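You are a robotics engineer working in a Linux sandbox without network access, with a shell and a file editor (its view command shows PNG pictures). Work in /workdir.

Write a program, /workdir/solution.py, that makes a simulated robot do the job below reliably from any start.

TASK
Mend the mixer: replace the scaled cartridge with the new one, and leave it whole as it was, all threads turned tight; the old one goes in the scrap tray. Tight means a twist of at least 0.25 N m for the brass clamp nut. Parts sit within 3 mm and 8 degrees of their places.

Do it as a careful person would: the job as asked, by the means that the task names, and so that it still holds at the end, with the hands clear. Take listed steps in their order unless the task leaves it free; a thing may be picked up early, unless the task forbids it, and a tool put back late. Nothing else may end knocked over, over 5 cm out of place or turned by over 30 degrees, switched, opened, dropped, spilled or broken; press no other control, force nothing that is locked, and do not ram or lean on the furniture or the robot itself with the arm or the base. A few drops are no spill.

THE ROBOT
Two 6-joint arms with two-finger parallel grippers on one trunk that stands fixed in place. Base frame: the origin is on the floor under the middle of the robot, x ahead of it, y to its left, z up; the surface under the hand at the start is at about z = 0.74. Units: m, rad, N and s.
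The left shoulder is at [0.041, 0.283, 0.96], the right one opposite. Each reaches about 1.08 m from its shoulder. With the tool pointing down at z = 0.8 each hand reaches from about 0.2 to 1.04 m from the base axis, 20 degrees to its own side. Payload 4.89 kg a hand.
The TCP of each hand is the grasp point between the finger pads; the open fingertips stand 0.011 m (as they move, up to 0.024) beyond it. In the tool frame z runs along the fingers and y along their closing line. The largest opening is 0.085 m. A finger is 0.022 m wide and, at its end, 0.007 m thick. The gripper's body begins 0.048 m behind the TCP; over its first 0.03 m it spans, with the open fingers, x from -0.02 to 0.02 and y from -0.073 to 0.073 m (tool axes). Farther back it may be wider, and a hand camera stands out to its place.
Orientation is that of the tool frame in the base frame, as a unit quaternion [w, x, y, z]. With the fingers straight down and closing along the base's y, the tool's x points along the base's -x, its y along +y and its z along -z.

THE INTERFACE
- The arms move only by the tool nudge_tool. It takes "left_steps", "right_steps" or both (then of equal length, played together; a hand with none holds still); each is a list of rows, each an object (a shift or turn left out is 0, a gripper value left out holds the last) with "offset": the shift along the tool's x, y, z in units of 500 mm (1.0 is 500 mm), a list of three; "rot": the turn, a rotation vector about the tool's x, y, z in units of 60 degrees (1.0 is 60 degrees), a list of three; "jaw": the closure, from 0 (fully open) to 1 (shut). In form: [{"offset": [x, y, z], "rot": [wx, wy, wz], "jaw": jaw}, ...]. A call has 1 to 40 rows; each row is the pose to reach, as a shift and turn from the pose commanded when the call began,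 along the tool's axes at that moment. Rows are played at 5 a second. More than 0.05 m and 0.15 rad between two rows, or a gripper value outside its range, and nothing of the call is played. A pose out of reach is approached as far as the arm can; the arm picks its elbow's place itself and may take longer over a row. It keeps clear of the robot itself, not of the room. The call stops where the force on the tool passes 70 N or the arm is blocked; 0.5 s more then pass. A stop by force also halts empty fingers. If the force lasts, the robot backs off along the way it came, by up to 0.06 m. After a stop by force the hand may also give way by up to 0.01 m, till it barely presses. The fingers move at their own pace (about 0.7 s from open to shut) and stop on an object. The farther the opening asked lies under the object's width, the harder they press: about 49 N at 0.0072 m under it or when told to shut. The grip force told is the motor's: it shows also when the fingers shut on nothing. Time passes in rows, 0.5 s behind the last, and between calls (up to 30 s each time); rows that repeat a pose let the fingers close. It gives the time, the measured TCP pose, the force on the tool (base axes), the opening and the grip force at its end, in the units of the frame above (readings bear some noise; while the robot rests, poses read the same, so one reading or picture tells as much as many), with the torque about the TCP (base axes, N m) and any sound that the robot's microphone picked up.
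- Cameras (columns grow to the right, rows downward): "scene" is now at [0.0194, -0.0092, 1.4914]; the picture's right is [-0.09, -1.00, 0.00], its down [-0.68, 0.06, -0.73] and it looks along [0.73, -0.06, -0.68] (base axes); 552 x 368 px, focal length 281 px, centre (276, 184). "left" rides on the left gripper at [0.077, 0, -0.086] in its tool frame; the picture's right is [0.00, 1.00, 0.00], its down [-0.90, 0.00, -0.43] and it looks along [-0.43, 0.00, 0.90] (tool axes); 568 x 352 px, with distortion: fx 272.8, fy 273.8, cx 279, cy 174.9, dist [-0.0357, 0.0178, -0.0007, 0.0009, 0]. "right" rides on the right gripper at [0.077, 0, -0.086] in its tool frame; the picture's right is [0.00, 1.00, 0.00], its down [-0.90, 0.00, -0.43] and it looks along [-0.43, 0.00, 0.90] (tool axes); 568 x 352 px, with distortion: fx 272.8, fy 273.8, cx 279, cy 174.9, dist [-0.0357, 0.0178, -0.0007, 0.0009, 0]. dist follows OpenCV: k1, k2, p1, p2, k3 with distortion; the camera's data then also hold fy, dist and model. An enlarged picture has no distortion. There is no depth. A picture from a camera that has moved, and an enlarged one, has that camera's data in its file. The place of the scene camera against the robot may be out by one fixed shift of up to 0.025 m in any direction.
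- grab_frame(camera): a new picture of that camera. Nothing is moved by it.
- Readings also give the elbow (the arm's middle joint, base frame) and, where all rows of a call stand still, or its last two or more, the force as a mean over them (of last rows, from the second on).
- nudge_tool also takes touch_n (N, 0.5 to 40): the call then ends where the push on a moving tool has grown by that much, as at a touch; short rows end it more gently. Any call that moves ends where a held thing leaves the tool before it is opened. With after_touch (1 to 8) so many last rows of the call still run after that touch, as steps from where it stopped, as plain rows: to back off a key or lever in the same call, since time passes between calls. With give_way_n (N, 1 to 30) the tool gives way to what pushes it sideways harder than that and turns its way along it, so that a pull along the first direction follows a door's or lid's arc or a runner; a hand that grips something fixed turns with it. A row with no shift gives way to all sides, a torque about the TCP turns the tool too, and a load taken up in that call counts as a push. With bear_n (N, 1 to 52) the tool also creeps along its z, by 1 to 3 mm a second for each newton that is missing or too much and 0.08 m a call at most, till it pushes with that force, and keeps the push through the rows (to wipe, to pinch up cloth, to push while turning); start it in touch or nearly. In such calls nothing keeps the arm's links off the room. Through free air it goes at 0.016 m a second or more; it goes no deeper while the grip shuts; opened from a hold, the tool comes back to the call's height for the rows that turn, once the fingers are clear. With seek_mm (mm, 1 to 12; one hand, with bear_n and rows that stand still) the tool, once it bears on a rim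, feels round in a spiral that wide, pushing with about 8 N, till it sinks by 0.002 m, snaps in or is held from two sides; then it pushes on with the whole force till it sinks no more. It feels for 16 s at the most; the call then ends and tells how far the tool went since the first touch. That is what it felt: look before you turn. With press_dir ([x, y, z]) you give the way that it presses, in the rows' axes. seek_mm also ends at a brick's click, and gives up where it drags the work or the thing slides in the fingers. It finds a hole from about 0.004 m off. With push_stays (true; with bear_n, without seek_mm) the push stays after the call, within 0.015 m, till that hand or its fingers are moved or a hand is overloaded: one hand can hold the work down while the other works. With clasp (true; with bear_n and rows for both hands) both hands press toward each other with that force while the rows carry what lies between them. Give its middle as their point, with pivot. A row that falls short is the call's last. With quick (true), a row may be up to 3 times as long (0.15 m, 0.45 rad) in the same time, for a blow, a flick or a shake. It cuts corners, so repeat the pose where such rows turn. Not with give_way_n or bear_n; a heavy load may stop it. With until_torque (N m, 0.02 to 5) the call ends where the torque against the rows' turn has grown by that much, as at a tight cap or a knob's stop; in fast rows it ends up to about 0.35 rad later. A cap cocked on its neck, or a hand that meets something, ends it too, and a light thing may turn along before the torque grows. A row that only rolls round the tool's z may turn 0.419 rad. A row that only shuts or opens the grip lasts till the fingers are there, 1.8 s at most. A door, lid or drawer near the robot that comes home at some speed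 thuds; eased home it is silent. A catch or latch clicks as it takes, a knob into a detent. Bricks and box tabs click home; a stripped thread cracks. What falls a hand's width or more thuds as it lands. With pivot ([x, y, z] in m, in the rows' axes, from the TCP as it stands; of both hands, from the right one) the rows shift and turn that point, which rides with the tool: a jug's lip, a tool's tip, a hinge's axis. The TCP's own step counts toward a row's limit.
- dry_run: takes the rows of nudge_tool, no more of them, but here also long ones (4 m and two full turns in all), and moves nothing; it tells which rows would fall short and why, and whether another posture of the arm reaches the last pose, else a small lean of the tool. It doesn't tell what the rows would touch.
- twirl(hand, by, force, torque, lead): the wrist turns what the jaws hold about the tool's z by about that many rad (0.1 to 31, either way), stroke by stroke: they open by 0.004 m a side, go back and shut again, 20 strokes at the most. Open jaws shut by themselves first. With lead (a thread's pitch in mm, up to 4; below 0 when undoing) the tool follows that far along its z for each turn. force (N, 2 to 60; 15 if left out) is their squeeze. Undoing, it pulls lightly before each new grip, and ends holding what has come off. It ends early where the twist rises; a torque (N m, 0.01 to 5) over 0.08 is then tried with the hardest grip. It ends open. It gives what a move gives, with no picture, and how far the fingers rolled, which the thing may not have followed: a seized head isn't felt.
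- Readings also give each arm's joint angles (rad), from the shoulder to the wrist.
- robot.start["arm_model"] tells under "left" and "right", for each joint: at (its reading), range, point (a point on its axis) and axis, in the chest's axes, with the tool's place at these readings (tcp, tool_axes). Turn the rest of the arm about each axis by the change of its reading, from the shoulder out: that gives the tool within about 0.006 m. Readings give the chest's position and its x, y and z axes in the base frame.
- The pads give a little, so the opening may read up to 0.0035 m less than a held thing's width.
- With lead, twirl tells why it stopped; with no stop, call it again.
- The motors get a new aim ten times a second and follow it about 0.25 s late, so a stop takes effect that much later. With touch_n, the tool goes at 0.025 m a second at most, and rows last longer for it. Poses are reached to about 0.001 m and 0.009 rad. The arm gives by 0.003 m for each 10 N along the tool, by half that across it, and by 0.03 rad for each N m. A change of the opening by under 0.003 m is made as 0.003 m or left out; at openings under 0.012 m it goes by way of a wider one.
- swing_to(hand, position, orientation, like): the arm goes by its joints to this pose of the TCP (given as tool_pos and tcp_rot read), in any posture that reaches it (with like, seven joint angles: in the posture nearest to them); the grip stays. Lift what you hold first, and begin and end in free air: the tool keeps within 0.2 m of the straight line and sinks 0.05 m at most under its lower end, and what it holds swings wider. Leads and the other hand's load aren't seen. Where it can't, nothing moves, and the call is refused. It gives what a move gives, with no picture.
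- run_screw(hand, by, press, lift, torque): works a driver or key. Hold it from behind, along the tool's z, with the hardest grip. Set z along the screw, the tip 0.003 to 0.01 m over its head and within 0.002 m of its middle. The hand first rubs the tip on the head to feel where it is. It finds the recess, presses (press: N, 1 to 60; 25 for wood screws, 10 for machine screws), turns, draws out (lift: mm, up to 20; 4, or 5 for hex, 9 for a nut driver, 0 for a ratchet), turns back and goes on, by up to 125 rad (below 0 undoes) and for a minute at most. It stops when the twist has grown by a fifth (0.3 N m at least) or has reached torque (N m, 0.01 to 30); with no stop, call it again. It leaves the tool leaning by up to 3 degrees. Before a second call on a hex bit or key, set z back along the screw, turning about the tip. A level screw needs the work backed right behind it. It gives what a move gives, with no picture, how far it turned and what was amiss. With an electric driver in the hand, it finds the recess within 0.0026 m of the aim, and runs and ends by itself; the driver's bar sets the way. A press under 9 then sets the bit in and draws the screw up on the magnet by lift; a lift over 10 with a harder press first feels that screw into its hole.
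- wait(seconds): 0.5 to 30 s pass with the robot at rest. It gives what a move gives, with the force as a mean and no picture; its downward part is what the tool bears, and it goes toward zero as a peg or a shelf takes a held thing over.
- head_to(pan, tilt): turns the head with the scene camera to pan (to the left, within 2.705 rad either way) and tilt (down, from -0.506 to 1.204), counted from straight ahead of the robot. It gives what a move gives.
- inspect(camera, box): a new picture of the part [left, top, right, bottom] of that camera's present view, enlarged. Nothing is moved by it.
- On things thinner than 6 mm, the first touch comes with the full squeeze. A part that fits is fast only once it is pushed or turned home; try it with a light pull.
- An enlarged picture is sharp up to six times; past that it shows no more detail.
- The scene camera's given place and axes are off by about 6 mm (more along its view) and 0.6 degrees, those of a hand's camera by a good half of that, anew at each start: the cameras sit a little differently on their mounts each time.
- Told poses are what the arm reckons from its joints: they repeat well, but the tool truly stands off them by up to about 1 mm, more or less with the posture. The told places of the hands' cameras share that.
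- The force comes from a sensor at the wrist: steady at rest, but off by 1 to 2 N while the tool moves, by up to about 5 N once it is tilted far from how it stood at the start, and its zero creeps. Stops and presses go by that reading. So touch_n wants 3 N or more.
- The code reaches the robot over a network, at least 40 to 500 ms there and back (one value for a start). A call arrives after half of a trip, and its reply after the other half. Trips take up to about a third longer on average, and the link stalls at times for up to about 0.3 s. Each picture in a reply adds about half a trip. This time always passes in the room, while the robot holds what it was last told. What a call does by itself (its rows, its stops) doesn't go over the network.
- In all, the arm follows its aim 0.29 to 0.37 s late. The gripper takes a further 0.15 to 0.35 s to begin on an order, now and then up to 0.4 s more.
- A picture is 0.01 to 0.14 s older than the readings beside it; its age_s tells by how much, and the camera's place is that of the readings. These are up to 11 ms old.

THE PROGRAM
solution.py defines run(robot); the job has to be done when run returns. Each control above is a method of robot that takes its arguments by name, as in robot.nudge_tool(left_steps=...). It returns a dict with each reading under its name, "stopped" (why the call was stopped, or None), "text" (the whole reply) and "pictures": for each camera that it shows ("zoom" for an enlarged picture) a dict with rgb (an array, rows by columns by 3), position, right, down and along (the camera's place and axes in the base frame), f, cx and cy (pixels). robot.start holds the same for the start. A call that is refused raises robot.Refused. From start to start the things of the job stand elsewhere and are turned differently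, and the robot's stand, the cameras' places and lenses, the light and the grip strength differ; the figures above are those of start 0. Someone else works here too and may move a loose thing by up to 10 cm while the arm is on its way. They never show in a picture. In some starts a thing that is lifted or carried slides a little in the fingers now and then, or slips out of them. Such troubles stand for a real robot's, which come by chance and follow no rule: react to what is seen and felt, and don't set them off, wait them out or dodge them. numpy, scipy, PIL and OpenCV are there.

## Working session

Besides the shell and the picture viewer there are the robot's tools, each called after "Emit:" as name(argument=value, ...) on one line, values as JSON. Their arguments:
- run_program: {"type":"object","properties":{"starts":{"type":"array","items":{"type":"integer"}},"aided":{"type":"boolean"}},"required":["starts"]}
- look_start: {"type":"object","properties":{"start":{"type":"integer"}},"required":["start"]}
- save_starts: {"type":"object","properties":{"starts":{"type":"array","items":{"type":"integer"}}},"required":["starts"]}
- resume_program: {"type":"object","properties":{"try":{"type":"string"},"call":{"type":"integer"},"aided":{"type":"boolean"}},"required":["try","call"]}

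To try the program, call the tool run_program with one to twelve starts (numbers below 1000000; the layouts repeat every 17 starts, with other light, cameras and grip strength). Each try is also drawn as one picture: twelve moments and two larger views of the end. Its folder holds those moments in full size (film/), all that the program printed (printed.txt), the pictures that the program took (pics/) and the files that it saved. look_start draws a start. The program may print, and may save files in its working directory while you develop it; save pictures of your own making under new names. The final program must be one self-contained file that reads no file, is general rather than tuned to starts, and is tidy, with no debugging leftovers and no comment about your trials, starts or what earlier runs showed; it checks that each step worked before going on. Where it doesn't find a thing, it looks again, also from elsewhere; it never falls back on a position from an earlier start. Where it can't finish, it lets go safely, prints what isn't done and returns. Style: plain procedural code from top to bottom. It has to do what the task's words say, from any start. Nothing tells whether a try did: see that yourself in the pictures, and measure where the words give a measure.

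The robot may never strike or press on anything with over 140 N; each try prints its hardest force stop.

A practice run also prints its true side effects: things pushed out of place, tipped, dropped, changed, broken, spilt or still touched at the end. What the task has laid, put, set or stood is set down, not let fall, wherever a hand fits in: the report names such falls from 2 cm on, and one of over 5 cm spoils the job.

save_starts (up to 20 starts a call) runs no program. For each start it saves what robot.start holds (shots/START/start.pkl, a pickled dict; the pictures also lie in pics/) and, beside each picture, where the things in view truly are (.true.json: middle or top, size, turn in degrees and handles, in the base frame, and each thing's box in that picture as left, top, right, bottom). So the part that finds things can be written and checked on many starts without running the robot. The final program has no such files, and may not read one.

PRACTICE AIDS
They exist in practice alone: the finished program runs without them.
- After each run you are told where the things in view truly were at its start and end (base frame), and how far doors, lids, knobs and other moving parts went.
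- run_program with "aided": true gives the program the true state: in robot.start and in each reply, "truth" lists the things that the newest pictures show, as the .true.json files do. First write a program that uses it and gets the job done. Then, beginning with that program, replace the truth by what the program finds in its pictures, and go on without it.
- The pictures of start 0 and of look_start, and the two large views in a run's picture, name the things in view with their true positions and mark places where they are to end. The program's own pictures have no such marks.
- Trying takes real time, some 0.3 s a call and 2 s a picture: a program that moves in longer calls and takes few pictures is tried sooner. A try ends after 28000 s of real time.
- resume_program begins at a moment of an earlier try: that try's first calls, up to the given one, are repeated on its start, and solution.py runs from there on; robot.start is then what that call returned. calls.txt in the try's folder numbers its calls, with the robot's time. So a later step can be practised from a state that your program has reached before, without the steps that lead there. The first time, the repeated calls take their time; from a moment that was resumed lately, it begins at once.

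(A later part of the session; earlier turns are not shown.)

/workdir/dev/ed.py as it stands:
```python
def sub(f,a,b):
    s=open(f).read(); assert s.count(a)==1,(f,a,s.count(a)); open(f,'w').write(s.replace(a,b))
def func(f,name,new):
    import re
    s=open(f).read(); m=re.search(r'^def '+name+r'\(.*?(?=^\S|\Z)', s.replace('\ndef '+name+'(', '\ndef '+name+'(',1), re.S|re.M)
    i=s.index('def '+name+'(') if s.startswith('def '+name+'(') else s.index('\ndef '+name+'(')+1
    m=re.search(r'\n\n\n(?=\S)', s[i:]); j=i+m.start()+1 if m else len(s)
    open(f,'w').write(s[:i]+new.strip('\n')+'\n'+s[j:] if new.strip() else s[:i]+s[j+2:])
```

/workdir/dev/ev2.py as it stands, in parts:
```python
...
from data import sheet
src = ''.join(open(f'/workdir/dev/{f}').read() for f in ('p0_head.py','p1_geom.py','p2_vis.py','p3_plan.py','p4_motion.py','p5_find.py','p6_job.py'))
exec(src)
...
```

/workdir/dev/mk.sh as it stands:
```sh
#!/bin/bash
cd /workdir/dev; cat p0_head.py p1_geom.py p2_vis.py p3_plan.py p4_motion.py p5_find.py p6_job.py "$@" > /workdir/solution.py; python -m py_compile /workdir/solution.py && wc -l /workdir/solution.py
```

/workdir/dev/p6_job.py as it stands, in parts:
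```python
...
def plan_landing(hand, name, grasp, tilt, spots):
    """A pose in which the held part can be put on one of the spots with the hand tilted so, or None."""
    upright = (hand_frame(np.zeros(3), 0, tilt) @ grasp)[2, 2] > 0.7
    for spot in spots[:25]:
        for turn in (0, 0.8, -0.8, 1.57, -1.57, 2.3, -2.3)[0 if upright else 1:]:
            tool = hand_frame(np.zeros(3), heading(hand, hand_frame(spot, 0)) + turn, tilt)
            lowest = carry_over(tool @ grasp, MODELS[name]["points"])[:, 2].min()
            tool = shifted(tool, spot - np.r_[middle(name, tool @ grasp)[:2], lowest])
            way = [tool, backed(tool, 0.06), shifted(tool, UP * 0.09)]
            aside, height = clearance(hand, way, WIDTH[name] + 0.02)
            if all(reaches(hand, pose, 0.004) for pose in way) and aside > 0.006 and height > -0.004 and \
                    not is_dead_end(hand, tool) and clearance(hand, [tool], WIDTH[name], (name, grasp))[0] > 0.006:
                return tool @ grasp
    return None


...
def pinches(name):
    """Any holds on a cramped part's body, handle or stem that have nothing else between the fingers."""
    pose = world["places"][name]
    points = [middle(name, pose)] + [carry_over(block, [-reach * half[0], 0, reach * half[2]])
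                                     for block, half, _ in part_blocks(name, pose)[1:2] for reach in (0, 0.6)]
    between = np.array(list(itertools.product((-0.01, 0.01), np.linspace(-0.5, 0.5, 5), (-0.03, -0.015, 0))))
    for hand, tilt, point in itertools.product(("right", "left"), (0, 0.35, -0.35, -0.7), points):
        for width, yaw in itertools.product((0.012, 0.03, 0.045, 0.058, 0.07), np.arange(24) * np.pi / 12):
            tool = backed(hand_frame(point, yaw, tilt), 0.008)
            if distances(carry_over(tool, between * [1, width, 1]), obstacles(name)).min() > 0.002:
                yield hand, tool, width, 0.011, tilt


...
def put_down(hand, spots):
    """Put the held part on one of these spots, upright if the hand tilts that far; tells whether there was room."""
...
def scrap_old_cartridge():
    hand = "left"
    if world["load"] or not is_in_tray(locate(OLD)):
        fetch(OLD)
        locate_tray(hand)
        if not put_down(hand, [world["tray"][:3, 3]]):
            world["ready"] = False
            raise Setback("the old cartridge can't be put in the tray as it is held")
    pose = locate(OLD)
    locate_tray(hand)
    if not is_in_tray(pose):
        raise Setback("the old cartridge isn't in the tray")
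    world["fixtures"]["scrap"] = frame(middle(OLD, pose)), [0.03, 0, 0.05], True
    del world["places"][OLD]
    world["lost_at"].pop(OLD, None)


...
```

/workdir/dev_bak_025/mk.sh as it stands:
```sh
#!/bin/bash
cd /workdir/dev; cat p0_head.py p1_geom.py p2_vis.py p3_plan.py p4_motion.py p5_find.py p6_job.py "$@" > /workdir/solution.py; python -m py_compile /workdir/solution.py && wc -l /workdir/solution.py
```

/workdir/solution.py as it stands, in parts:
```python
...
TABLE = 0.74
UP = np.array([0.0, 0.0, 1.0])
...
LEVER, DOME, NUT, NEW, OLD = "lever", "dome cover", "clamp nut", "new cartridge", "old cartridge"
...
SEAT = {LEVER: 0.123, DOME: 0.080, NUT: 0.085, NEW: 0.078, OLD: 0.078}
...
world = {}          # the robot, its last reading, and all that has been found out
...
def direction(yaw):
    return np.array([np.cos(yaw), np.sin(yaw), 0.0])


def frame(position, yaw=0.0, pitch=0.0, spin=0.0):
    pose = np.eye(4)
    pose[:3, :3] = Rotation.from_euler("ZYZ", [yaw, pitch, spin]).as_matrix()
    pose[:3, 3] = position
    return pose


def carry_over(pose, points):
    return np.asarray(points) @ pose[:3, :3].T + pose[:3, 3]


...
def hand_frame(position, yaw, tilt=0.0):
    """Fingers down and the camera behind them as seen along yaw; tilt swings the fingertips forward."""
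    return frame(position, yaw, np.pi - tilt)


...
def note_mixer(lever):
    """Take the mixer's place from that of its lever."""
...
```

```bash
cd /workdir && for s in 77 88 95; do echo "== $s"; n=$(grep -n INJECT runs/027_start$s/printed.txt | head -1 | cut -d: -f1); m=$(grep -nE "Done: put the old|Stopped" runs/027_start$s/printed.txt | head -1 | cut -d: -f1); sed -n "${n},${m}p" runs/027_start$s/printed.txt | grep -vE "try_travel|<rest|fit#.* (lever|dome cover|clamp nut|new cartridge) n=" | sed 's/<search<locate<scrap_old_cartridge//; s/hardest press.*//' | cut -c1-200 | tail -42; done
```

```text
== 77
     INJECT old cartridge far=True pitch=0.00
#147 [220] move<travel<locate_tray l [0.572  0.1985 0.943 ] y-9.3 t17.3 F[0.1, 0.1, 0.1] Tz-0.02 w0.0852  heard: thud
#148 [222] note_slip<play<move l [0.5719 0.1985 0.943 ] y-9.3 t17.3 F[0.3, 0.0, -0.3] Tz-0.01 w0.0  
Trying again: the old cartridge slipped out of the fingers
     fit#42 study old cartridge n=3 1s s=0.80 p=[0.6632 0.2108 0.7611] c=[0.6502 0.2273 0.7611] yaw=128.1 lean=90.1 TRUE [0.644, 0.238, 0.762] z0=0.736 yaw=127 tilt=91
#194 [283] move<travel<locate_tray l [0.5742 0.1988 0.9446] y-9.3 t17.0 F[-0.1, 0.1, 0.6] Tz-0.01 w0.0848  
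#195 [284] move<travel<locate_tray l [0.5728 0.2    0.9437] y-9.2 t17.5 F[-0.2, 0.2, 0.6] Tz-0.01 w0.0848  
Done: put the old cartridge in the scrap tray
== 88
     INJECT old cartridge far=True pitch=-0.35
#143 [266] move<travel<locate_tray l [ 0.718  -0.0377  0.9113] y-24.8 t-2.9 F[0.5, 0.4, 0.0] Tz0.0 w0.085  heard: thud
#144 [268] note_slip<play<move l [ 0.718  -0.0377  0.9112] y-24.8 t-2.9 F[0.5, 0.2, 0.0] Tz0.0 w0.0  
Trying again: the old cartridge slipped out of the fingers
     fit#36 study old cartridge n=3 1s s=0.64 p=[0.6606 0.0192 0.7566] c=[0.6415 0.028  0.7564] yaw=154.9 lean=90.6 TRUE [0.63, 0.033, 0.758] z0=0.732 yaw=158 tilt=91
#191 [346] move<travel<approach r [0.6448 0.0263 0.8292] y150.1 t-0.2 F[-0.1, -0.6, 0.4] Tz-0.02 w0.08  
#192 [347] move<travel<approach r [0.6448 0.0263 0.8251] y150.0 t-0.1 F[-0.5, -1.1, 0.5] Tz-0.01 w0.08  
     fit#37 confirm<approach<get_hold<fetch old cartridge n=1 0s s=0.54 p=[0.6608 0.0211 0.7554] c=[0.6415 0.0296 0.7553] yaw=156.0 lean=90.5 TRUE [0.63, 0.033, 0.758] z0=0.732 yaw=158 tilt=91
#194 [351] move<reach_round<approach r [0.6452 0.0283 0.7643] y149.7 t0.1 F[-0.8, -0.2, 0.9] Tz-0.02 w0.08  
#195 [357] close_on<get_hold<fetch r [0.6453 0.0292 0.7683] y150.0 t-0.0 F[0.2, 1.1, 9.1] Tz0.11 w0.0378  
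#196 [359] move<travel<set_down r [0.6453 0.0289 0.8452] y150.0 t0.4 F[-0.1, -0.5, -0.8] Tz-0.02 w0.0378  
#197 [363] move<travel<set_down r [ 0.5318 -0.0296  0.8496] y71.6 t-0.3 F[0.3, -0.1, -2.2] Tz-0.02 w0.0374  
#198 [364] move<travel<set_down r [ 0.5333 -0.0298  0.8103] y71.6 t-0.6 F[-2.3, -0.1, 10.8] Tz-0.01 w0.041  
     fit#38 measure_grasp<set_down<get_hold<fetch old cartridge n=1 0s s=0.36 p=[ 0.5278 -0.0401  0.797 ] c=[ 0.5328 -0.0206  0.7909] yaw=54.0 lean=106.9 TRUE [0.534, -0.015, 0.798] z0=0.771 yaw=73 ti
#200 [368] move<feel_down<set_down r [ 0.5308 -0.0288  0.7923] y71.8 t-0.6 F[-3.6, 0.9, 3.8] Tz-0.08 w0.0086  the force on the tool changed by as much as was asked 
#201 [371] let_go<set_down<get_hold r [ 0.531  -0.0289  0.7924] y72.0 t-0.6 F[-0.2, -0.5, 0.4] Tz-0.02 w0.0554  
#202 [372] move<set_down<get_hold r [ 0.5327 -0.031   0.8507] y72.1 t-0.5 F[-0.5, 0.1, 0.0] Tz-0.04 w0.0554  
     fit#39 confirm<set_down<get_hold<fetch old cartridge n=1 0s s=0.20 p=[ 0.5219 -0.0603  0.7796] c=[ 0.5265 -0.0398  0.779 ] yaw=74.8 lean=91.5 TRUE [0.407, -0.017, 0.756] z0=0.73 yaw=-78 tilt=90
     fit#42 study<search<locate<fetch old cartridge n=3 1s s=0.37 p=[ 0.5052 -0.0337  0.7558] c=[ 0.5239 -0.0432  0.757 ] yaw=-24.5 lean=86.7 TRUE [0.407, -0.017, 0.756] z0=0.73 yaw=-78 tilt=90
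     fit#46 study<search<locate<fetch old cartridge n=3 1s s=0.61 p=[ 0.415  -0.0489  0.7565] c=[ 0.4105 -0.0284  0.7567] yaw=103.0 lean=89.6 TRUE [0.407, -0.017, 0.756] z0=0.73 yaw=-78 tilt=90
#227 [411] move<travel<approach l [ 0.4099 -0.026   0.8303] y-77.5 t-0.1 F[0.1, 0.5, 0.4] Tz-0.01 w0.0706  
#228 [412] move<travel<approach l [ 0.4101 -0.0257  0.825 ] y-77.5 t0.2 F[0.6, 0.2, -0.1] Tz0.0 w0.0706  
     fit#47 confirm<approach<get_hold<fetch old cartridge n=1 0s s=0.52 p=[ 0.41   -0.0491  0.7618] c=[ 0.4058 -0.0286  0.762 ] yaw=101.7 lean=89.5 TRUE [0.407, -0.017, 0.756] z0=0.73 yaw=-78 tilt=90
#230 [414] move<travel<approach l [ 0.4051 -0.0254  0.8239] y-78.6 t0.2 F[0.3, 0.0, 0.3] Tz0.0 w0.0706  
#231 [415] move<travel<approach l [ 0.4049 -0.0254  0.8238] y-78.6 t-0.3 F[0.3, 0.0, 0.2] Tz-0.01 w0.0706  
     fit#48 confirm<approach<get_hold<fetch old cartridge n=1 0s s=0.54 p=[ 0.4098 -0.0487  0.7624] c=[ 0.4057 -0.0281  0.7627] yaw=102.3 lean=89.3 TRUE [0.407, -0.017, 0.756] z0=0.73 yaw=-78 tilt=90
#233 [419] move<reach_round<approach l [ 0.4056 -0.0254  0.7643] y-78.6 t0.1 F[0.1, -0.1, 0.3] Tz0.0 w0.0706  
#234 [421] close_on<get_hold<fetch l [ 0.4056 -0.0254  0.7644] y-78.6 t0.1 F[-0.1, -0.2, 0.7] Tz0.0 w0.0343  
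#235 [423] move<travel<locate_tray l [ 0.4058 -0.0254  0.8396] y-78.6 t0.4 F[0.5, 0.1, -0.5] Tz-0.01 w0.0343  
#236 [427] move<travel<locate_tray l [0.6226 0.1192 0.9437] y-16.1 t17.2 F[-0.2, -0.3, -0.7] Tz-0.02 w0.0343  
#237 [428] move<travel<locate_tray l [0.6234 0.119  0.9442] y-16.1 t17.2 F[0.0, -0.3, -0.7] Tz-0.02 w0.0343  
#239 [432] move<travel<set_down l [ 0.5692 -0.0447  0.8398] y14.9 t-0.3 F[0.3, -0.1, -0.8] Tz0.0 w0.0343  
#240 [433] move<travel<set_down l [ 0.5698 -0.0446  0.7988] y15.3 t0.3 F[0.2, -0.4, -0.3] Tz-0.01 w0.0343  
     fit#50 measure_grasp<set_down<put_down<scrap_old_cartridge old cartridge n=1 0s s=0.50 p=[ 0.5936 -0.0435  0.7971] c=[ 0.5733 -0.0488  0.7974] yaw=-164.5 lean=89.4 TRUE [0.562, -0.047, 0.79] z0=0
#242 [438] move<feel_down<set_down l [ 0.5702 -0.0452  0.7682] y15.3 t0.3 F[0.5, -0.4, 1.1] Tz0.0 w0.0343  the force on the tool changed by as much as was asked 
#243 [439] let_go<set_down<put_down l [ 0.5702 -0.0452  0.7682] y15.3 t0.3 F[0.2, -0.3, 0.5] Tz0.0 w0.0558  
#244 [441] move<set_down<put_down l [ 0.5697 -0.0447  0.8282] y15.3 t0.3 F[0.1, 0.0, -0.2] Tz-0.01 w0.0558  
     fit#51 confirm<set_down<put_down<scrap_old_cartridge old cartridge n=1 0s s=0.54 p=[ 0.5935 -0.0457  0.7665] c=[ 0.5731 -0.0506  0.7668] yaw=-165.5 lean=89.1 TRUE [0.562, -0.048, 0.76] z0=0.734 y
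#246 [443] move<travel<locate_tray l [ 0.5696 -0.0448  0.8398] y15.3 t0.5 F[0.2, -0.1, 0.3] Tz-0.01 w0.0558  
#247 [446] move<travel<locate_tray l [ 0.5333 -0.0176  0.9449] y-30.9 t17.2 F[0.5, 0.9, -0.1] Tz-0.07 w0.0558  
#248 [447] move<travel<locate_tray l [ 0.533  -0.0178  0.9434] y-30.9 t17.3 F[0.1, 0.6, -0.3] Tz-0.04 w0.0558  
Done: put the old cartridge in the scrap tray
== 95
#385 [559] move<travel<approach l [0.5733 0.0204 0.8226] y19.3 t0.0 F[-0.3, -0.1, 0.4] Tz-0.01 w0.0707  
#386 [560] move<travel<approach l [0.5743 0.0216 0.8228] y18.6 t-0.2 F[-0.1, 0.3, 0.7] Tz0.0 w0.0707  
     fit#94 confirm<approach<get_hold<fetch old cartridge n=1 0s s=0.49 p=[0.5965 0.0294 0.7569] c=[0.5767 0.0224 0.7573] yaw=-160.0 lean=89.0 TRUE [0.569, 0.016, 0.756] z0=0.73 yaw=20 tilt=90
#388 [564] move<reach_round<approach l [0.5743 0.0213 0.7635] y19.3 t0.0 F[0.1, 0.3, 1.1] Tz0.0 w0.0707  
#389 [565] close_on<get_hold<fetch l [0.5743 0.0212 0.7637] y19.3 t0.0 F[-0.1, 0.3, 1.6] Tz0.01 w0.0343  
#390 [567] move<travel<locate_tray l [0.5738 0.0225 0.8399] y19.3 t0.2 F[-0.2, 0.0, -0.3] Tz-0.01 w0.0343  
#391 [569] move<travel<locate_tray l [0.6502 0.1664 0.9434] y-10.9 t16.9 F[0.2, -1.1, -0.3] Tz0.07 w0.0343  
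#392 [570] move<travel<locate_tray l [0.6505 0.1663 0.9442] y-11.4 t17.1 F[-0.3, -0.7, -0.3] Tz0.06 w0.0343  
Trying again: the old cartridge can't be put in the tray as it is held
#394 [573] move<travel<set_down l [0.5745 0.0192 0.8401] y20.2 t-0.0 F[0.0, 0.0, 0.5] Tz0.0 w0.0343  
#395 [574] move<travel<set_down l [0.5739 0.0192 0.7987] y20.1 t-0.0 F[-0.1, 0.0, 0.5] Tz0.04 w0.0343  
     fit#96 measure_grasp<set_down<put_down<put_aside old cartridge n=1 0s s=0.45 p=[0.596  0.0301 0.7916] c=[0.5762 0.0231 0.7921] yaw=-159.4 lean=88.7 TRUE [0.568, 0.016, 0.791] z0=0.766 yaw=20 tilt
#397 [578] move<feel_down<set_down l [0.5745 0.0193 0.7634] y20.0 t0.2 F[0.1, 0.2, 1.3] Tz0.0 w0.0343  the force on the tool changed by as much as was asked 
#398 [580] let_go<set_down<put_down l [0.5744 0.0193 0.7634] y20.0 t0.2 F[-0.1, 0.5, 0.9] Tz-0.01 w0.0556  
#399 [582] move<set_down<put_down l [0.5742 0.0193 0.8243] y20.0 t0.3 F[0.0, 0.2, 0.8] Tz0.0 w0.0556  
     fit#97 confirm<set_down<put_down<put_aside old cartridge n=1 0s s=0.50 p=[0.5968 0.0291 0.7556] c=[0.5769 0.0224 0.7562] yaw=-159.9 lean=88.4 TRUE [0.569, 0.015, 0.756] z0=0.73 yaw=20 tilt=90
#401 [583] move<travel<approach l [0.5742 0.0215 0.824 ] y18.5 t-0.0 F[-0.5, -0.8, 0.4] Tz0.02 w0.0707  
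#402 [584] move<travel<approach l [0.5742 0.0215 0.824 ] y18.5 t-0.0 F[-0.5, -0.9, 0.5] Tz0.02 w0.0707  
     fit#98 confirm<approach<get_hold<fetch old cartridge n=1 0s s=0.52 p=[0.5968 0.0293 0.7563] c=[0.5769 0.0225 0.7567] yaw=-160.3 lean=88.9 TRUE [0.569, 0.015, 0.756] z0=0.73 yaw=20 tilt=90
#404 [587] move<reach_round<approach l [0.5739 0.0214 0.7643] y19.0 t0.2 F[-0.2, -0.2, 1.1] Tz0.02 w0.0707  
#405 [590] close_on<get_hold<fetch l [0.5739 0.0214 0.7645] y19.0 t0.2 F[-0.1, -0.1, 1.3] Tz0.0 w0.0343  
#406 [591] move<travel<locate_tray l [0.574  0.0216 0.8398] y19.0 t0.2 F[0.2, 0.1, -0.3] Tz-0.01 w0.0343  
#407 [594] move<travel<locate_tray l [0.6507 0.1668 0.944 ] y-11.0 t17.3 F[-0.2, -0.8, -0.7] Tz0.06 w0.0343  
#408 [594] move<travel<locate_tray l [0.6504 0.1677 0.9436] y-11.6 t17.3 F[0.2, -0.7, -0.6] Tz0.06 w0.0343  
Trying again: the old cartridge can't be put in the tray as it is held
#410 [597] move<travel<set_down l [0.5729 0.0181 0.8509] y20.0 t-0.5 F[0.0, 0.0, 0.3] Tz0.02 w0.0343  
#411 [599] move<travel<set_down l [0.5742 0.0187 0.8004] y20.0 t0.3 F[-0.2, -0.1, 0.1] Tz0.03 w0.0343  
     fit#100 measure_grasp<set_down<put_down<put_aside old cartridge n=1 0s s=0.49 p=[0.5968 0.0301 0.7924] c=[0.577  0.0231 0.7928] yaw=-159.3 lean=88.9 TRUE [0.569, 0.016, 0.792] z0=0.766 yaw=20 til
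#413 [603] move<feel_down<set_down l [0.5745 0.0189 0.7644] y20.0 t0.2 F[-0.1, -0.2, 0.5] Tz0.02 w0.0343  the force on the tool changed by as much as was asked 
#414 [604] let_go<set_down<put_down l [0.5745 0.0189 0.7645] y20.0 t0.2 F[-0.5, 0.2, 0.8] Tz0.02 w0.0556  
#415 [606] move<set_down<put_down l [0.5742 0.0189 0.8246] y20.0 t0.3 F[0.0, -0.4, 0.4] Tz0.01 w0.0556  
     fit#101 confirm<set_down<put_down<put_aside old cartridge n=1 0s s=0.50 p=[0.5969 0.0289 0.7568] c=[0.577  0.0221 0.7571] yaw=-160.2 lean=89.2 TRUE [0.569, 0.015, 0.756] z0=0.73 yaw=20 tilt=90
#417 [608] move<travel<approach l [0.5741 0.0209 0.8226] y19.1 t0.2 F[0.0, -0.5, 0.5] Tz0.01 w0.0707  
#418 [609] move<travel<approach l [0.5743 0.0216 0.8239] y18.6 t-0.3 F[-0.2, -0.1, 0.4] Tz0.02 w0.0707  
     fit#102 confirm<approach<get_hold<fetch old cartridge n=1 0s s=0.52 p=[0.5973 0.029  0.7566] c=[0.5774 0.0223 0.7567] yaw=-161.0 lean=89.7 TRUE [0.569, 0.015, 0.756] z0=0.73 yaw=20 tilt=90
#420 [612] move<reach_round<approach l [0.5749 0.0209 0.7627] y18.6 t-0.1 F[-0.4, -0.1, 0.7] Tz0.02 w0.0707  
#421 [614] close_on<get_hold<fetch l [0.5749 0.021  0.7638] y18.6 t-0.0 F[-0.8, 0.9, 3.7] Tz0.02 w0.0343  
#422 [616] move<travel<locate_tray l [0.5743 0.0209 0.8393] y18.6 t-0.0 F[-0.3, -0.5, 0.5] Tz0.0 w0.0343  
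#423 [618] move<travel<locate_tray l [0.6504 0.1663 0.9444] y-10.9 t17.4 F[-0.6, -0.7, 0.0] Tz0.05 w0.0343  
#424 [619] move<travel<locate_tray l [0.6506 0.1672 0.9441] y-11.3 t17.1 F[-0.2, -0.6, -0.5] Tz0.04 w0.0343  
Trying again: the old cartridge can't be put in the tray as it is held
Stopped, as it went wrong too often. Not done: put the old cartridge in the scrap tray; fit the new cartridge; tighten the clamp nut; fit the dome cover; fit the lever
```

View /workdir/runs/027_start88/film.png

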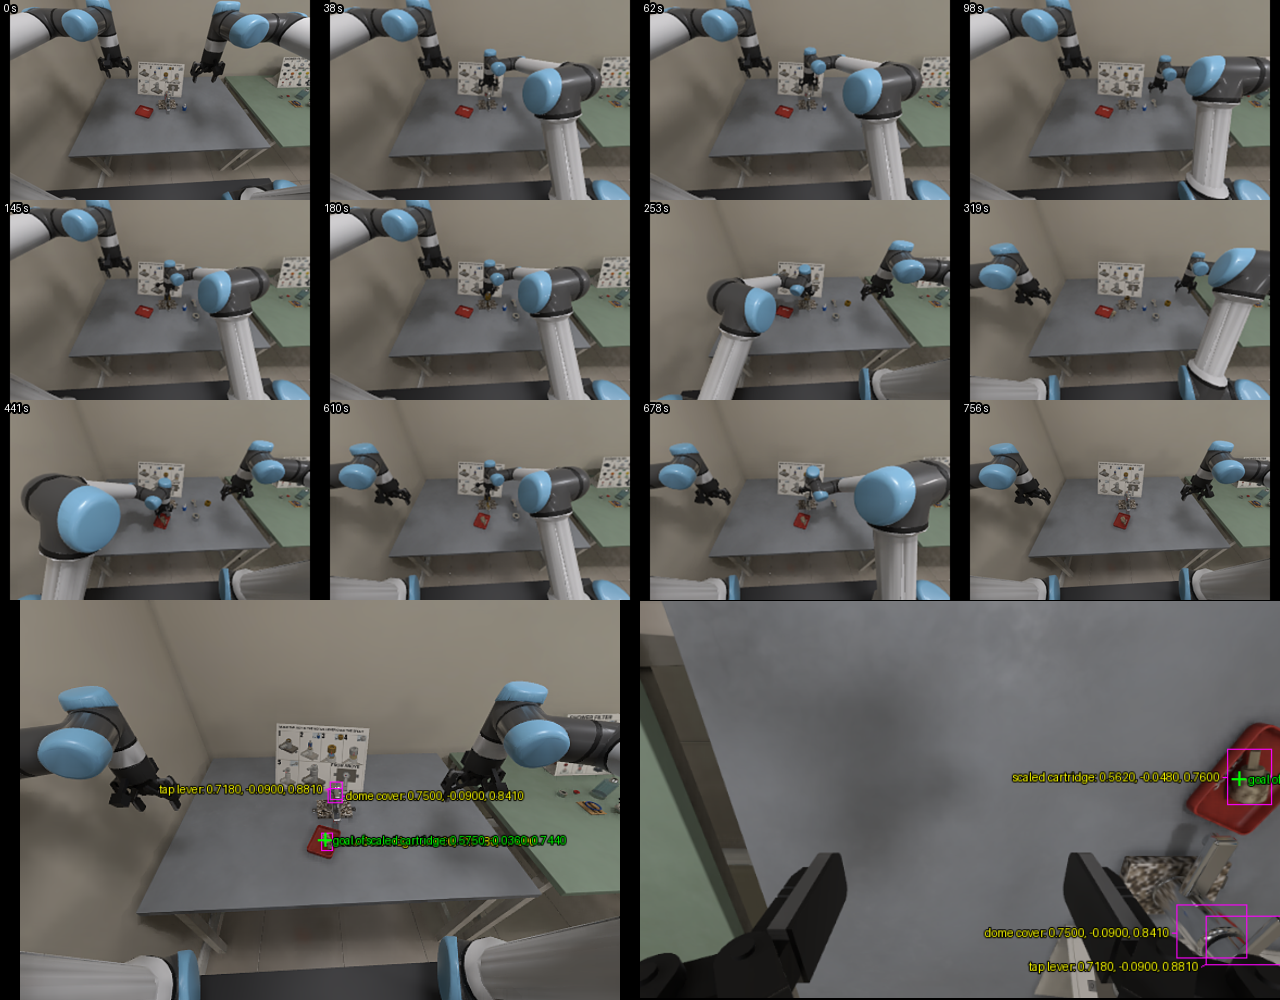

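```bash
cd /workdir/dev && python - <<'E'
from ed import *
sub('p6_job.py','np.linspace(-0.5, 0.5, 5), (-0.03, -0.015, 0))))','np.linspace(-0.5, 0.5, 9), (-0.03, -0.015, 0, 0.012))))')
sub('p6_job.py','(0, 0.8, -0.8, 1.57, -1.57, 2.3, -2.3)[0 if upright else 1:]','(0, 0.8, -0.8, 1.57, -1.57, 2.3, -2.3, 0.4, -0.4, 1.2, -1.2)[0 if upright else 1:]')
sub('p6_job.py','''        if not put_down(hand, [world["tray"][:3, 3]]):''','''        spots = [np.zeros(3)] + [direction(k * np.pi / 2) * 0.012 for k in range(4)]
        if not put_down(hand, carry_over(world["tray"], spots)):''')
E
awk 'length>120 {print FILENAME":"FNR": "length}' p*.py
cat > t_tray.py <<'E'
from ev2 import *
world.update(dead_ends=[],places={},fixtures={})
rng=np.random.default_rng(0); bad=0;n=0
for mx in ([0.65,-0.09],[0.85,0.01],[0.75,-0.04]):
  for yaw in np.radians(np.arange(0,180,10)):
    for sign in (1,-1):
        note_mixer(frame([*mx,TABLE+SEAT[LEVER]])); world['places']={}
        c=np.array(mx)+[rng.uniform(-0.1,0.08),rng.uniform(0.2,0.3)]
        sides=np.array([0.1,0.132])+rng.uniform(-0.004,0.004,2)
        tray=world['tray']=frame([*c,TABLE+0.004],yaw)
        for k in range(4):
            wall = tray @ frame(np.zeros(3), k * np.pi / 2) @ frame([sides[k % 2] / 2 - 0.004, 0, 0.007])
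            world["fixtures"][f"tray wall {k}"] = wall, [0.004, sides[1 - k % 2] / 2, 0.011], False
        pose=frame([0,0,0.017],0 if sign>0 else np.pi,np.pi/2,0.7); tool=hand_frame(carry_over(pose,UP*0.024)+UP*0.007,0)
        spots=[np.zeros(3)] + [direction(k * np.pi / 2) * 0.012 for k in range(4)]
        n+=1; bad+= plan_landing('left',OLD,np.linalg.inv(tool)@pose,0,carry_over(tray,spots)) is None
print(bad,'of',n,'without a landing')
E
python t_tray.py; cd .. && dev/mk.sh && cp solution.py v1_solution.py && grep -nE "truth|open\(|pickle|DEBUG|start [0-9]" solution.py
```

```text
26 of 108 without a landing
1494 /workdir/solution.py
```

```bash
cd /workdir/dev && python - <<'E'
from ed import *
sub('p6_job.py','and aside > 0.006 and height','and aside > 0.002 and height')
sub('p6_job.py','(name, grasp))[0] > 0.006:','(name, grasp))[0] > 0.004:')
E
python t_tray.py; cd .. && dev/mk.sh && cp solution.py v1_solution.py
```

```text
0 of 108 without a landing
1494 /workdir/solution.py
```

Emit:
run_program(starts=[102,103,104,105,106,107,108,109,110,111,112,113])

```text
start 102: the program ran to its end; ended at 550 s after 344 calls; force stops 0; side effects: none; picture: runs/028_start102/film.png
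truly, at the start (base frame, m): new cartridge middle [0.657, -0.191, 0.773], turned 171.0 degrees; dome cover middle [0.8, -0.09, 0.841], turned -90.0 degrees; tap lever middle [0.768, -0.09, 0.881], turned -90.0 degrees; scrap tray top [0.792, 0.143, 0.744], turned -101.0 degrees; scrap tray middle [0.792, 0.143, 0.751], turned -101.0 degrees
truly, at the end (base frame, m): new cartridge middle [0.799, -0.09, 0.851], turned -90.0 degrees; dome cover middle [0.8, -0.09, 0.841], turned -91.0 degrees; tap lever middle [0.768, -0.09, 0.881], turned -90.0 degrees; scaled cartridge middle [0.788, 0.138, 0.777], turned -75.0 degrees; scrap tray top [0.792, 0.143, 0.744], turned -101.0 degrees
Done: find the mixer
Done: take off the lever
Done: take off the dome cover
Done: undo the clamp nut
Done: put the old cartridge in the scrap tray
Done: fit the new cartridge
Done: tighten the clamp nut
Done: fit the dome cover
Done: fit the lever

start 103: the program ran to its end; ended at 566 s after 297 calls; force stops 0; side effects: none; picture: runs/028_start103/film.png
truly, at the start (base frame, m): new cartridge middle [0.765, -0.23, 0.773], turned 76.0 degrees; dome cover middle [0.7, -0.04, 0.841], turned -90.0 degrees; tap lever middle [0.668, -0.04, 0.881], turned -90.0 degrees; scrap tray top [0.76, 0.235, 0.744], turned -73.0 degrees
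truly, at the end (base frame, m): new cartridge middle [0.699, -0.04, 0.851], turned -89.0 degrees; dome cover middle [0.7, -0.04, 0.841], turned -85.0 degrees; tap lever middle [0.668, -0.04, 0.881], turned -90.0 degrees; scaled cartridge middle [0.754, 0.235, 0.777], turned -69.0 degrees; scrap tray top [0.76, 0.235, 0.744], turned -73.0 degrees; scrap tray middle [0.76, 0.235, 0.751], turned -73.0 degrees
Done: find the mixer
Done: take off the lever
Done: take off the dome cover
Done: undo the clamp nut
Done: put the old cartridge in the scrap tray
Done: fit the new cartridge
Done: tighten the clamp nut
Done: fit the dome cover
Done: fit the lever

start 104: the program ran to its end; ended at 560 s after 345 calls; force stops 0; side effects: none; picture: runs/028_start104/film.png
truly, at the start (base frame, m): new cartridge middle [0.872, 0.048, 0.773], turned 46.0 degrees; dome cover middle [0.75, 0.01, 0.841], turned -90.0 degrees; tap lever middle [0.718, 0.01, 0.881], turned -90.0 degrees; scrap tray top [0.642, 0.274, 0.744], turned -129.0 degrees; scrap tray middle [0.642, 0.274, 0.751], turned -129.0 degrees
truly, at the end (base frame, m): new cartridge middle [0.749, 0.01, 0.851], turned -90.0 degrees; dome cover middle [0.75, 0.01, 0.841], turned -103.0 degrees; tap lever middle [0.718, 0.01, 0.881], turned -90.0 degrees; scaled cartridge middle [0.64, 0.275, 0.777], turned -70.0 degrees; scrap tray top [0.642, 0.274, 0.744], turned -129.0 degrees; scrap tray middle [0.642, 0.274, 0.751], turned -129.0 degrees
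Done: find the mixer
Done: take off the lever
Done: take off the dome cover
Done: undo the clamp nut
Done: put the old cartridge in the scrap tray
Done: fit the new cartridge
Done: tighten the clamp nut
Done: fit the dome cover
Done: fit the lever

start 105: the program ran to its end; ended at 502 s after 307 calls; force stops 0; side effects: none; picture: runs/028_start105/film.png
truly, at the start (base frame, m): new cartridge middle [0.689, -0.23, 0.773], turned -163.0 degrees; dome cover middle [0.75, -0.09, 0.841], turned -90.0 degrees; tap lever middle [0.718, -0.09, 0.881], turned -90.0 degrees; scrap tray top [0.673, 0.105, 0.744], turned -113.0 degrees; scrap tray middle [0.673, 0.105, 0.751], turned -113.0 degrees
truly, at the end (base frame, m): new cartridge middle [0.749, -0.09, 0.851], turned -90.0 degrees; dome cover middle [0.75, -0.09, 0.841], turned -89.0 degrees; tap lever middle [0.718, -0.09, 0.881], turned -90.0 degrees; scaled cartridge middle [0.672, 0.106, 0.777], turned -79.0 degrees; scrap tray top [0.673, 0.105, 0.744], turned -113.0 degrees
Done: find the mixer
Done: take off the lever
Done: take off the dome cover
Done: undo the clamp nut
Done: put the old cartridge in the scrap tray
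Done: fit the new cartridge
Done: tighten the clamp nut
Done: fit the dome cover
Done: fit the lever

start 106: the program ran to its end; ended at 514 s after 327 calls; force stops 0; side effects: none; picture: runs/028_start106/film.png
truly, at the start (base frame, m): new cartridge middle [0.735, -0.156, 0.773], turned -55.0 degrees; dome cover middle [0.75, 0.01, 0.841], turned -90.0 degrees; tap lever middle [0.718, 0.01, 0.881], turned -90.0 degrees; scrap tray top [0.655, 0.314, 0.744], turned -56.0 degrees
truly, at the end (base frame, m): new cartridge middle [0.749, 0.01, 0.851], turned -91.0 degrees; dome cover middle [0.75, 0.01, 0.841], turned -95.0 degrees; tap lever middle [0.718, 0.01, 0.881], turned -90.0 degrees; scaled cartridge middle [0.653, 0.311, 0.777], turned -69.0 degrees; scrap tray top [0.655, 0.314, 0.744], turned -56.0 degrees; scrap tray middle [0.655, 0.314, 0.751], turned -56.0 degrees
Done: find the mixer
Done: take off the lever
Done: take off the dome cover
Done: undo the clamp nut
Done: put the old cartridge in the scrap tray
Done: fit the new cartridge
Done: tighten the clamp nut
Done: fit the dome cover
Done: fit the lever

start 107: the program ran to its end; ended at 630 s after 357 calls; force stops 0; side effects: none; picture: runs/028_start107/film.png
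truly, at the start (base frame, m): new cartridge middle [0.757, -0.195, 0.773], turned 41.0 degrees; dome cover middle [0.7, -0.04, 0.841], turned -90.0 degrees; tap lever middle [0.668, -0.04, 0.881], turned -90.0 degrees; scrap tray top [0.648, 0.181, 0.744], turned -61.0 degrees; scrap tray middle [0.648, 0.181, 0.751], turned -61.0 degrees
truly, at the end (base frame, m): new cartridge middle [0.699, -0.04, 0.851], turned -91.0 degrees; dome cover middle [0.7, -0.04, 0.841], turned -92.0 degrees; tap lever middle [0.668, -0.04, 0.881], turned -90.0 degrees; scaled cartridge middle [0.647, 0.179, 0.777], turned -74.0 degrees; scrap tray top [0.648, 0.181, 0.744], turned -61.0 degrees; scrap tray middle [0.648, 0.181, 0.751], turned -61.0 degrees
Done: find the mixer
Done: take off the lever
Done: take off the dome cover
Trying again: the clamp nut slipped out of the fingers
Done: undo the clamp nut
Done: put the old cartridge in the scrap tray
Done: fit the new cartridge
Done: tighten the clamp nut
Done: fit the dome cover
Done: fit the lever

start 108: the program ran to its end; ended at 494 s after 295 calls; force stops 0; side effects: none; picture: runs/028_start108/film.png
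truly, at the start (base frame, m): new cartridge middle [0.932, -0.151, 0.773], turned 19.0 degrees; dome cover middle [0.85, 0.01, 0.841], turned -90.0 degrees; tap lever middle [0.818, 0.01, 0.881], turned -90.0 degrees; scrap tray top [0.848, 0.192, 0.744], turned -102.0 degrees; scrap tray middle [0.848, 0.192, 0.751], turned -102.0 degrees
truly, at the end (base frame, m): new cartridge middle [0.849, 0.01, 0.851], turned -90.0 degrees; dome cover middle [0.85, 0.01, 0.841], turned -90.0 degrees; tap lever middle [0.818, 0.01, 0.881], turned -90.0 degrees; scaled cartridge middle [0.842, 0.191, 0.777], turned -78.0 degrees; scrap tray top [0.848, 0.192, 0.744], turned -102.0 degrees
Done: find the mixer
Done: take off the lever
Done: take off the dome cover
Done: undo the clamp nut
Done: put the old cartridge in the scrap tray
Done: fit the new cartridge
Done: tighten the clamp nut
Done: fit the dome cover
Done: fit the lever

start 109: the program ran to its end; ended at 514 s after 303 calls; force stops 0; side effects: none; picture: runs/028_start109/film.png
truly, at the start (base frame, m): new cartridge middle [0.735, -0.115, 0.773], turned 91.0 degrees; dome cover middle [0.85, 0.01, 0.841], turned -90.0 degrees; tap lever middle [0.818, 0.01, 0.881], turned -90.0 degrees; scrap tray top [0.877, 0.222, 0.744], turned -97.0 degrees
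truly, at the end (base frame, m): new cartridge middle [0.849, 0.01, 0.851], turned -90.0 degrees; dome cover middle [0.85, 0.01, 0.841], turned -90.0 degrees; tap lever middle [0.818, 0.01, 0.881], turned -90.0 degrees; scaled cartridge middle [0.872, 0.22, 0.777], turned -76.0 degrees; scrap tray top [0.877, 0.222, 0.744], turned -97.0 degrees
Done: find the mixer
Done: take off the lever
Done: take off the dome cover
Done: undo the clamp nut
Done: put the old cartridge in the scrap tray
Done: fit the new cartridge
Done: tighten the clamp nut
Done: fit the dome cover
Done: fit the lever

start 110: the program ran to its end; ended at 545 s after 326 calls; force stops 0; side effects: none; picture: runs/028_start110/film.png
truly, at the start (base frame, m): new cartridge middle [0.758, -0.286, 0.773], turned 164.0 degrees; dome cover middle [0.8, -0.09, 0.841], turned -90.0 degrees; tap lever middle [0.768, -0.09, 0.881], turned -90.0 degrees; scrap tray top [0.798, 0.222, 0.744], turned -55.0 degrees; scrap tray middle [0.798, 0.222, 0.751], turned -55.0 degrees
truly, at the end (base frame, m): new cartridge middle [0.799, -0.09, 0.851], turned -90.0 degrees; dome cover middle [0.8, -0.09, 0.841], turned -89.0 degrees; tap lever middle [0.768, -0.09, 0.881], turned -90.0 degrees; scaled cartridge middle [0.791, 0.216, 0.777], turned -70.0 degrees; scrap tray top [0.798, 0.222, 0.744], turned -55.0 degrees
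Done: find the mixer
Done: take off the lever
Done: take off the dome cover
Done: undo the clamp nut
Done: put the old cartridge in the scrap tray
Done: fit the new cartridge
Done: tighten the clamp nut
Done: fit the dome cover
Done: fit the lever

start 111: the program ran to its end; ended at 553 s after 308 calls; force stops 0; side effects: none; picture: runs/028_start111/film.png
truly, at the start (base frame, m): new cartridge middle [0.715, -0.151, 0.773], turned 72.0 degrees; dome cover middle [0.75, 0.01, 0.841], turned -90.0 degrees; tap lever middle [0.718, 0.01, 0.881], turned -90.0 degrees; scrap tray top [0.627, 0.197, 0.744], turned -124.0 degrees; scrap tray middle [0.627, 0.197, 0.751], turned -124.0 degrees
truly, at the end (base frame, m): new cartridge middle [0.749, 0.01, 0.851], turned -89.0 degrees; dome cover middle [0.75, 0.01, 0.841], turned -90.0 degrees; tap lever middle [0.718, 0.01, 0.881], turned -90.0 degrees; scaled cartridge middle [0.632, 0.198, 0.777], turned -77.0 degrees; scrap tray top [0.627, 0.197, 0.744], turned -124.0 degrees; scrap tray middle [0.627, 0.197, 0.751], turned -124.0 degrees
Done: find the mixer
Done: take off the lever
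Done: take off the dome cover
Done: undo the clamp nut
Done: put the old cartridge in the scrap tray
Done: fit the new cartridge
Done: tighten the clamp nut
Done: fit the dome cover
Done: fit the lever

start 112: the program ran to its end; ended at 662 s after 362 calls; force stops 0; side effects: none; picture: runs/028_start112/film.png
truly, at the start (base frame, m): new cartridge middle [0.817, -0.264, 0.773], turned -15.0 degrees; dome cover middle [0.8, -0.04, 0.841], turned -90.0 degrees; tap lever middle [0.768, -0.04, 0.881], turned -90.0 degrees; scrap tray top [0.702, 0.153, 0.744], turned -84.0 degrees; scrap tray middle [0.702, 0.153, 0.751], turned -84.0 degrees
truly, at the end (base frame, m): new cartridge middle [0.799, -0.04, 0.851], turned -90.0 degrees; dome cover middle [0.8, -0.04, 0.841], turned -94.0 degrees; tap lever middle [0.768, -0.041, 0.881], turned -89.0 degrees; scaled cartridge middle [0.701, 0.151, 0.777], turned -79.0 degrees; scrap tray top [0.702, 0.153, 0.744], turned -84.0 degrees; scrap tray middle [0.702, 0.153, 0.751], turned -84.0 degrees
Done: find the mixer
Done: take off the lever
Done: take off the dome cover
Done: undo the clamp nut
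Done: put the old cartridge in the scrap tray
Trying again: the new cartridge slipped out of the fingers
Trying again: the new cartridge sat badly in the fingers
Done: fit the new cartridge
Done: tighten the clamp nut
Done: fit the dome cover
Done: fit the lever

start 113: the program ran to its end; ended at 686 s after 347 calls; force stops 0; side effects: none; picture: runs/028_start113/film.png
truly, at the start (base frame, m): new cartridge middle [0.696, -0.276, 0.773], turned -131.0 degrees; dome cover middle [0.75, -0.09, 0.841], turned -90.0 degrees; tap lever middle [0.718, -0.09, 0.881], turned -90.0 degrees; scrap tray top [0.72, 0.217, 0.744], turned -87.0 degrees; scrap tray middle [0.72, 0.217, 0.751], turned -87.0 degrees
truly, at the end (base frame, m): new cartridge middle [0.749, -0.09, 0.851], turned -90.0 degrees; dome cover middle [0.75, -0.09, 0.841], turned -90.0 degrees; tap lever middle [0.718, -0.09, 0.881], turned -90.0 degrees; scaled cartridge middle [0.717, 0.218, 0.777], turned -68.0 degrees; scrap tray top [0.72, 0.217, 0.744], turned -87.0 degrees; scrap tray middle [0.72, 0.217, 0.751], turned -87.0 degrees
Done: find the mixer
Done: take off the lever
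Done: take off the dome cover
Done: undo the clamp nut
Done: put the old cartridge in the scrap tray
Done: fit the new cartridge
Done: tighten the clamp nut
Done: fit the dome cover
Done: fit the lever
```

```bash
cd /workdir && for s in 71 73 70; do echo "== $s"; grep -E "dome cover n=|Done: take off the (lever|dome)|Done: tighten|Done: fit the dome" runs/025_start$s/printed.txt | sed -E 's/ +fit#[0-9]+ ([a-z_]+)<([a-z_]+)\S* dome cover n=. \S+ s=\S+ p=\[.*\] c=\[.*\] (yaw=\S+) lean=\S+ TRUE \[.*\] z0=\S+ (yaw=\S+).*/  \1<\2 est \3 true \4/'; done; awk '/Done: tighten/{f=1} f&&/close_on|let_go|<offer/{print}' runs/025_start71/printed.txt | head -12 | cut -c1-120; grep -nE "screw_on_nut" runs/025_start71/printed.txt | tail -14 | cut -c1-150; sed -n 1,3p runs/028_start102/calls.txt | cut -c1-200; grep -n until_torque runs/028_start102/calls.txt | tail -3 | cut -c1-200
```

```text
== 71
Done: take off the lever
  measure_grasp<set_down est yaw=-1.0 true yaw=3
  confirm<set_down est yaw=-1.0 true yaw=3
  confirm<set_down est yaw=-1.0 true yaw=3
Done: take off the dome cover
Done: tighten the clamp nut
  confirm<approach est yaw=-1.0 true yaw=3
  confirm<approach est yaw=-1.0 true yaw=3
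  measure_grasp<offer est yaw=-0.5 true yaw=4
  look_on_mixer<look_on_mixer est yaw=-0.2 true yaw=9
  look_on_mixer<look_on_mixer est yaw=-0.2 true yaw=9
Done: fit the dome cover
== 73
Done: take off the lever
  measure_grasp<set_down est yaw=-7.6 true yaw=-4
  confirm<set_down est yaw=-7.2 true yaw=-4
  confirm<set_down est yaw=-7.2 true yaw=-4
Done: take off the dome cover
Done: tighten the clamp nut
  confirm<approach est yaw=-7.2 true yaw=-4
  confirm<approach est yaw=-7.2 true yaw=-4
  measure_grasp<offer est yaw=-0.2 true yaw=3
  look_on_mixer<look_on_mixer est yaw=-0.2 true yaw=3
  look_on_mixer<look_on_mixer est yaw=-0.3 true yaw=3
Done: fit the dome cover
== 70
Done: take off the lever
  measure_grasp<set_down est yaw=17.7 true yaw=18
  confirm<set_down est yaw=17.7 true yaw=18
  confirm<set_down est yaw=17.7 true yaw=18
Done: take off the dome cover
Done: tighten the clamp nut
  confirm<approach est yaw=17.7 true yaw=18
  confirm<approach est yaw=17.7 true yaw=18
  measure_grasp<offer est yaw=0.3 true yaw=0
  look_on_mixer<look_on_mixer est yaw=0.0 true yaw=0
Done: fit the dome cover
#247 [432] close_on<get_hold<fetch r [ 0.5874 -0.2988  0.7668] y-1.0 t-0.5 F[1.2, -0.3, 0.2] Tz0.02 w0.058  
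#248 [435] move<travel<offer r [ 0.5875 -0.2991  0.8794] y-1.0 t-0.5 F[0.9, -0.1, -0.4] Tz0.0 w0.058  
#249 [438] move<travel<offer r [ 0.7482 -0.0887  0.9402] y-0.0 t0.5 F[1.9, 0.0, 0.2] Tz0.0 w0.058  
#250 [439] move<travel<offer r [ 0.7496 -0.0895  0.9284] y-0.0 t-0.2 F[0.8, -0.2, 0.0] Tz0.01 w0.058  
     fit#34 measure_grasp<offer<offer<push_on dome cover n=1 0s s=0.49 p=[ 0.751  -0.0895  0.9004] c=[ 0.7508 -0.0894  0
#252 [441] move<offer<offer r [ 0.749  -0.0902  0.8909] y-0.0 t-0.6 F[0.9, 0.1, 0.2] Tz0.01 w0.0577  
#253 [443] settle<offer<offer r [ 0.7491 -0.0903  0.8907] y-0.0 t-1.1 F[1.1, 0.2, 0.1] Tz0.01 w0.0577  
#254 [444] settle<offer<offer r [ 0.7482 -0.0892  0.8908] y0.5 t-1.1 F[0.9, -0.2, -0.6] Tz0.01 w0.0577  
#255 [446] move<feel_down<offer r [ 0.7487 -0.0894  0.8842] y0.3 t-1.1 F[0.9, 0.0, 0.9] Tz0.0 w0.0577  the force on the 
#256 [453] offer<offer<push_on r [ 0.7465 -0.09    0.8485] y-1.3 t0.1 F[0.8, -0.1, 1.3] Tz0.01 w0.0577  it sank and bear
#262 [462] let_go<release<push_on r [ 0.7466 -0.09    0.8486] y-1.4 t0.1 F[1.2, 0.1, 0.4] Tz0.01 w0.0784  
#287 [505] close_on<get_hold<fetch r [ 0.7684 -0.3306  0.7631] y-3.9 t0.1 F[1.6, -0.4, 0.4] Tz0.03 w0.0459  
229:#227 [395] roll<screw_on_nut r [ 0.7497 -0.0897  0.8489] y15.9 t-0.1 F[1.3, -1.5, 0.9] Tz0.0 w0.0508  
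230:#228 [398] roll<screw_on_nut r [ 0.7497 -0.0897  0.8482] y-104.7 t0.2 F[-0.6, -0.2, 1.4] Tz0.05 w0.0508  
231:#229 [400] let_go<screw_on_nut r [ 0.7497 -0.0897  0.8482] y-104.8 t0.2 F[1.4, -0.8, 0.3] Tz0.01 w0.066  
232:#230 [402] roll<screw_on_nut r [ 0.7496 -0.0897  0.8481] y15.6 t0.2 F[1.1, -0.5, -0.2] Tz0.0 w0.066  
233:#231 [404] roll<screw_on_nut r [ 0.7497 -0.0899  0.848 ] y136.0 t-0.3 F[1.6, -0.2, 0.6] Tz0.02 w0.066  
234:#232 [406] close_on<screw_on_nut r [ 0.7498 -0.0898  0.8481] y136.0 t-0.3 F[1.5, 0.3, 2.5] Tz0.01 w0.0505  
235:#233 [409] roll<screw_on_nut r [ 0.7494 -0.0898  0.8473] y16.9 t-0.1 F[0.2, -0.7, 0.7] Tz-0.35 w0.0505  the torque grew by the amount asked 
236:#234 [411] screw_on_nut r [ 0.7494 -0.0898  0.8472] y16.2 t-0.1 F[0.3, -1.4, 0.9] Tz0.41 w0.0505  
237:#235 [413] screw_on_nut r [ 0.7494 -0.0898  0.8472] y14.2 t-0.2 F[1.3, -1.0, 1.1] Tz0.22 w0.0505  
238:#236 [414] screw_on_nut r [ 0.7494 -0.0898  0.8471] y12.1 t-0.3 F[0.7, -1.2, 0.9] Tz0.38 w0.0505  
239:#237 [416] screw_on_nut r [ 0.7493 -0.0898  0.8471] y10.1 t-0.3 F[0.9, 0.4, 0.3] Tz1.04 w0.0505  
240:#238 [417] let_go<release<screw_on_nut r [ 0.7493 -0.0898  0.847 ] y8.7 t-0.2 F[0.6, -0.4, 0.5] Tz0.01 w0.0707  
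241:#239 [420] move<release<screw_on_nut r [ 0.7495 -0.0899  0.9295] y8.7 t0.3 F[0.9, -0.2, 0.7] Tz0.0 w0.0707  
244:     fit#32 look_on_mixer<look_on_mixer<is_home<screw_on_nut clamp nut n=1 0s s=0.47 p=[ 0.7503 -0.0897  0.8236] c=[ 0.7503 -0.0898  0.8396] yaw=-
1 1.9 s nudge_tool
2 1.9 s inspect
3 2.1 s inspect
```

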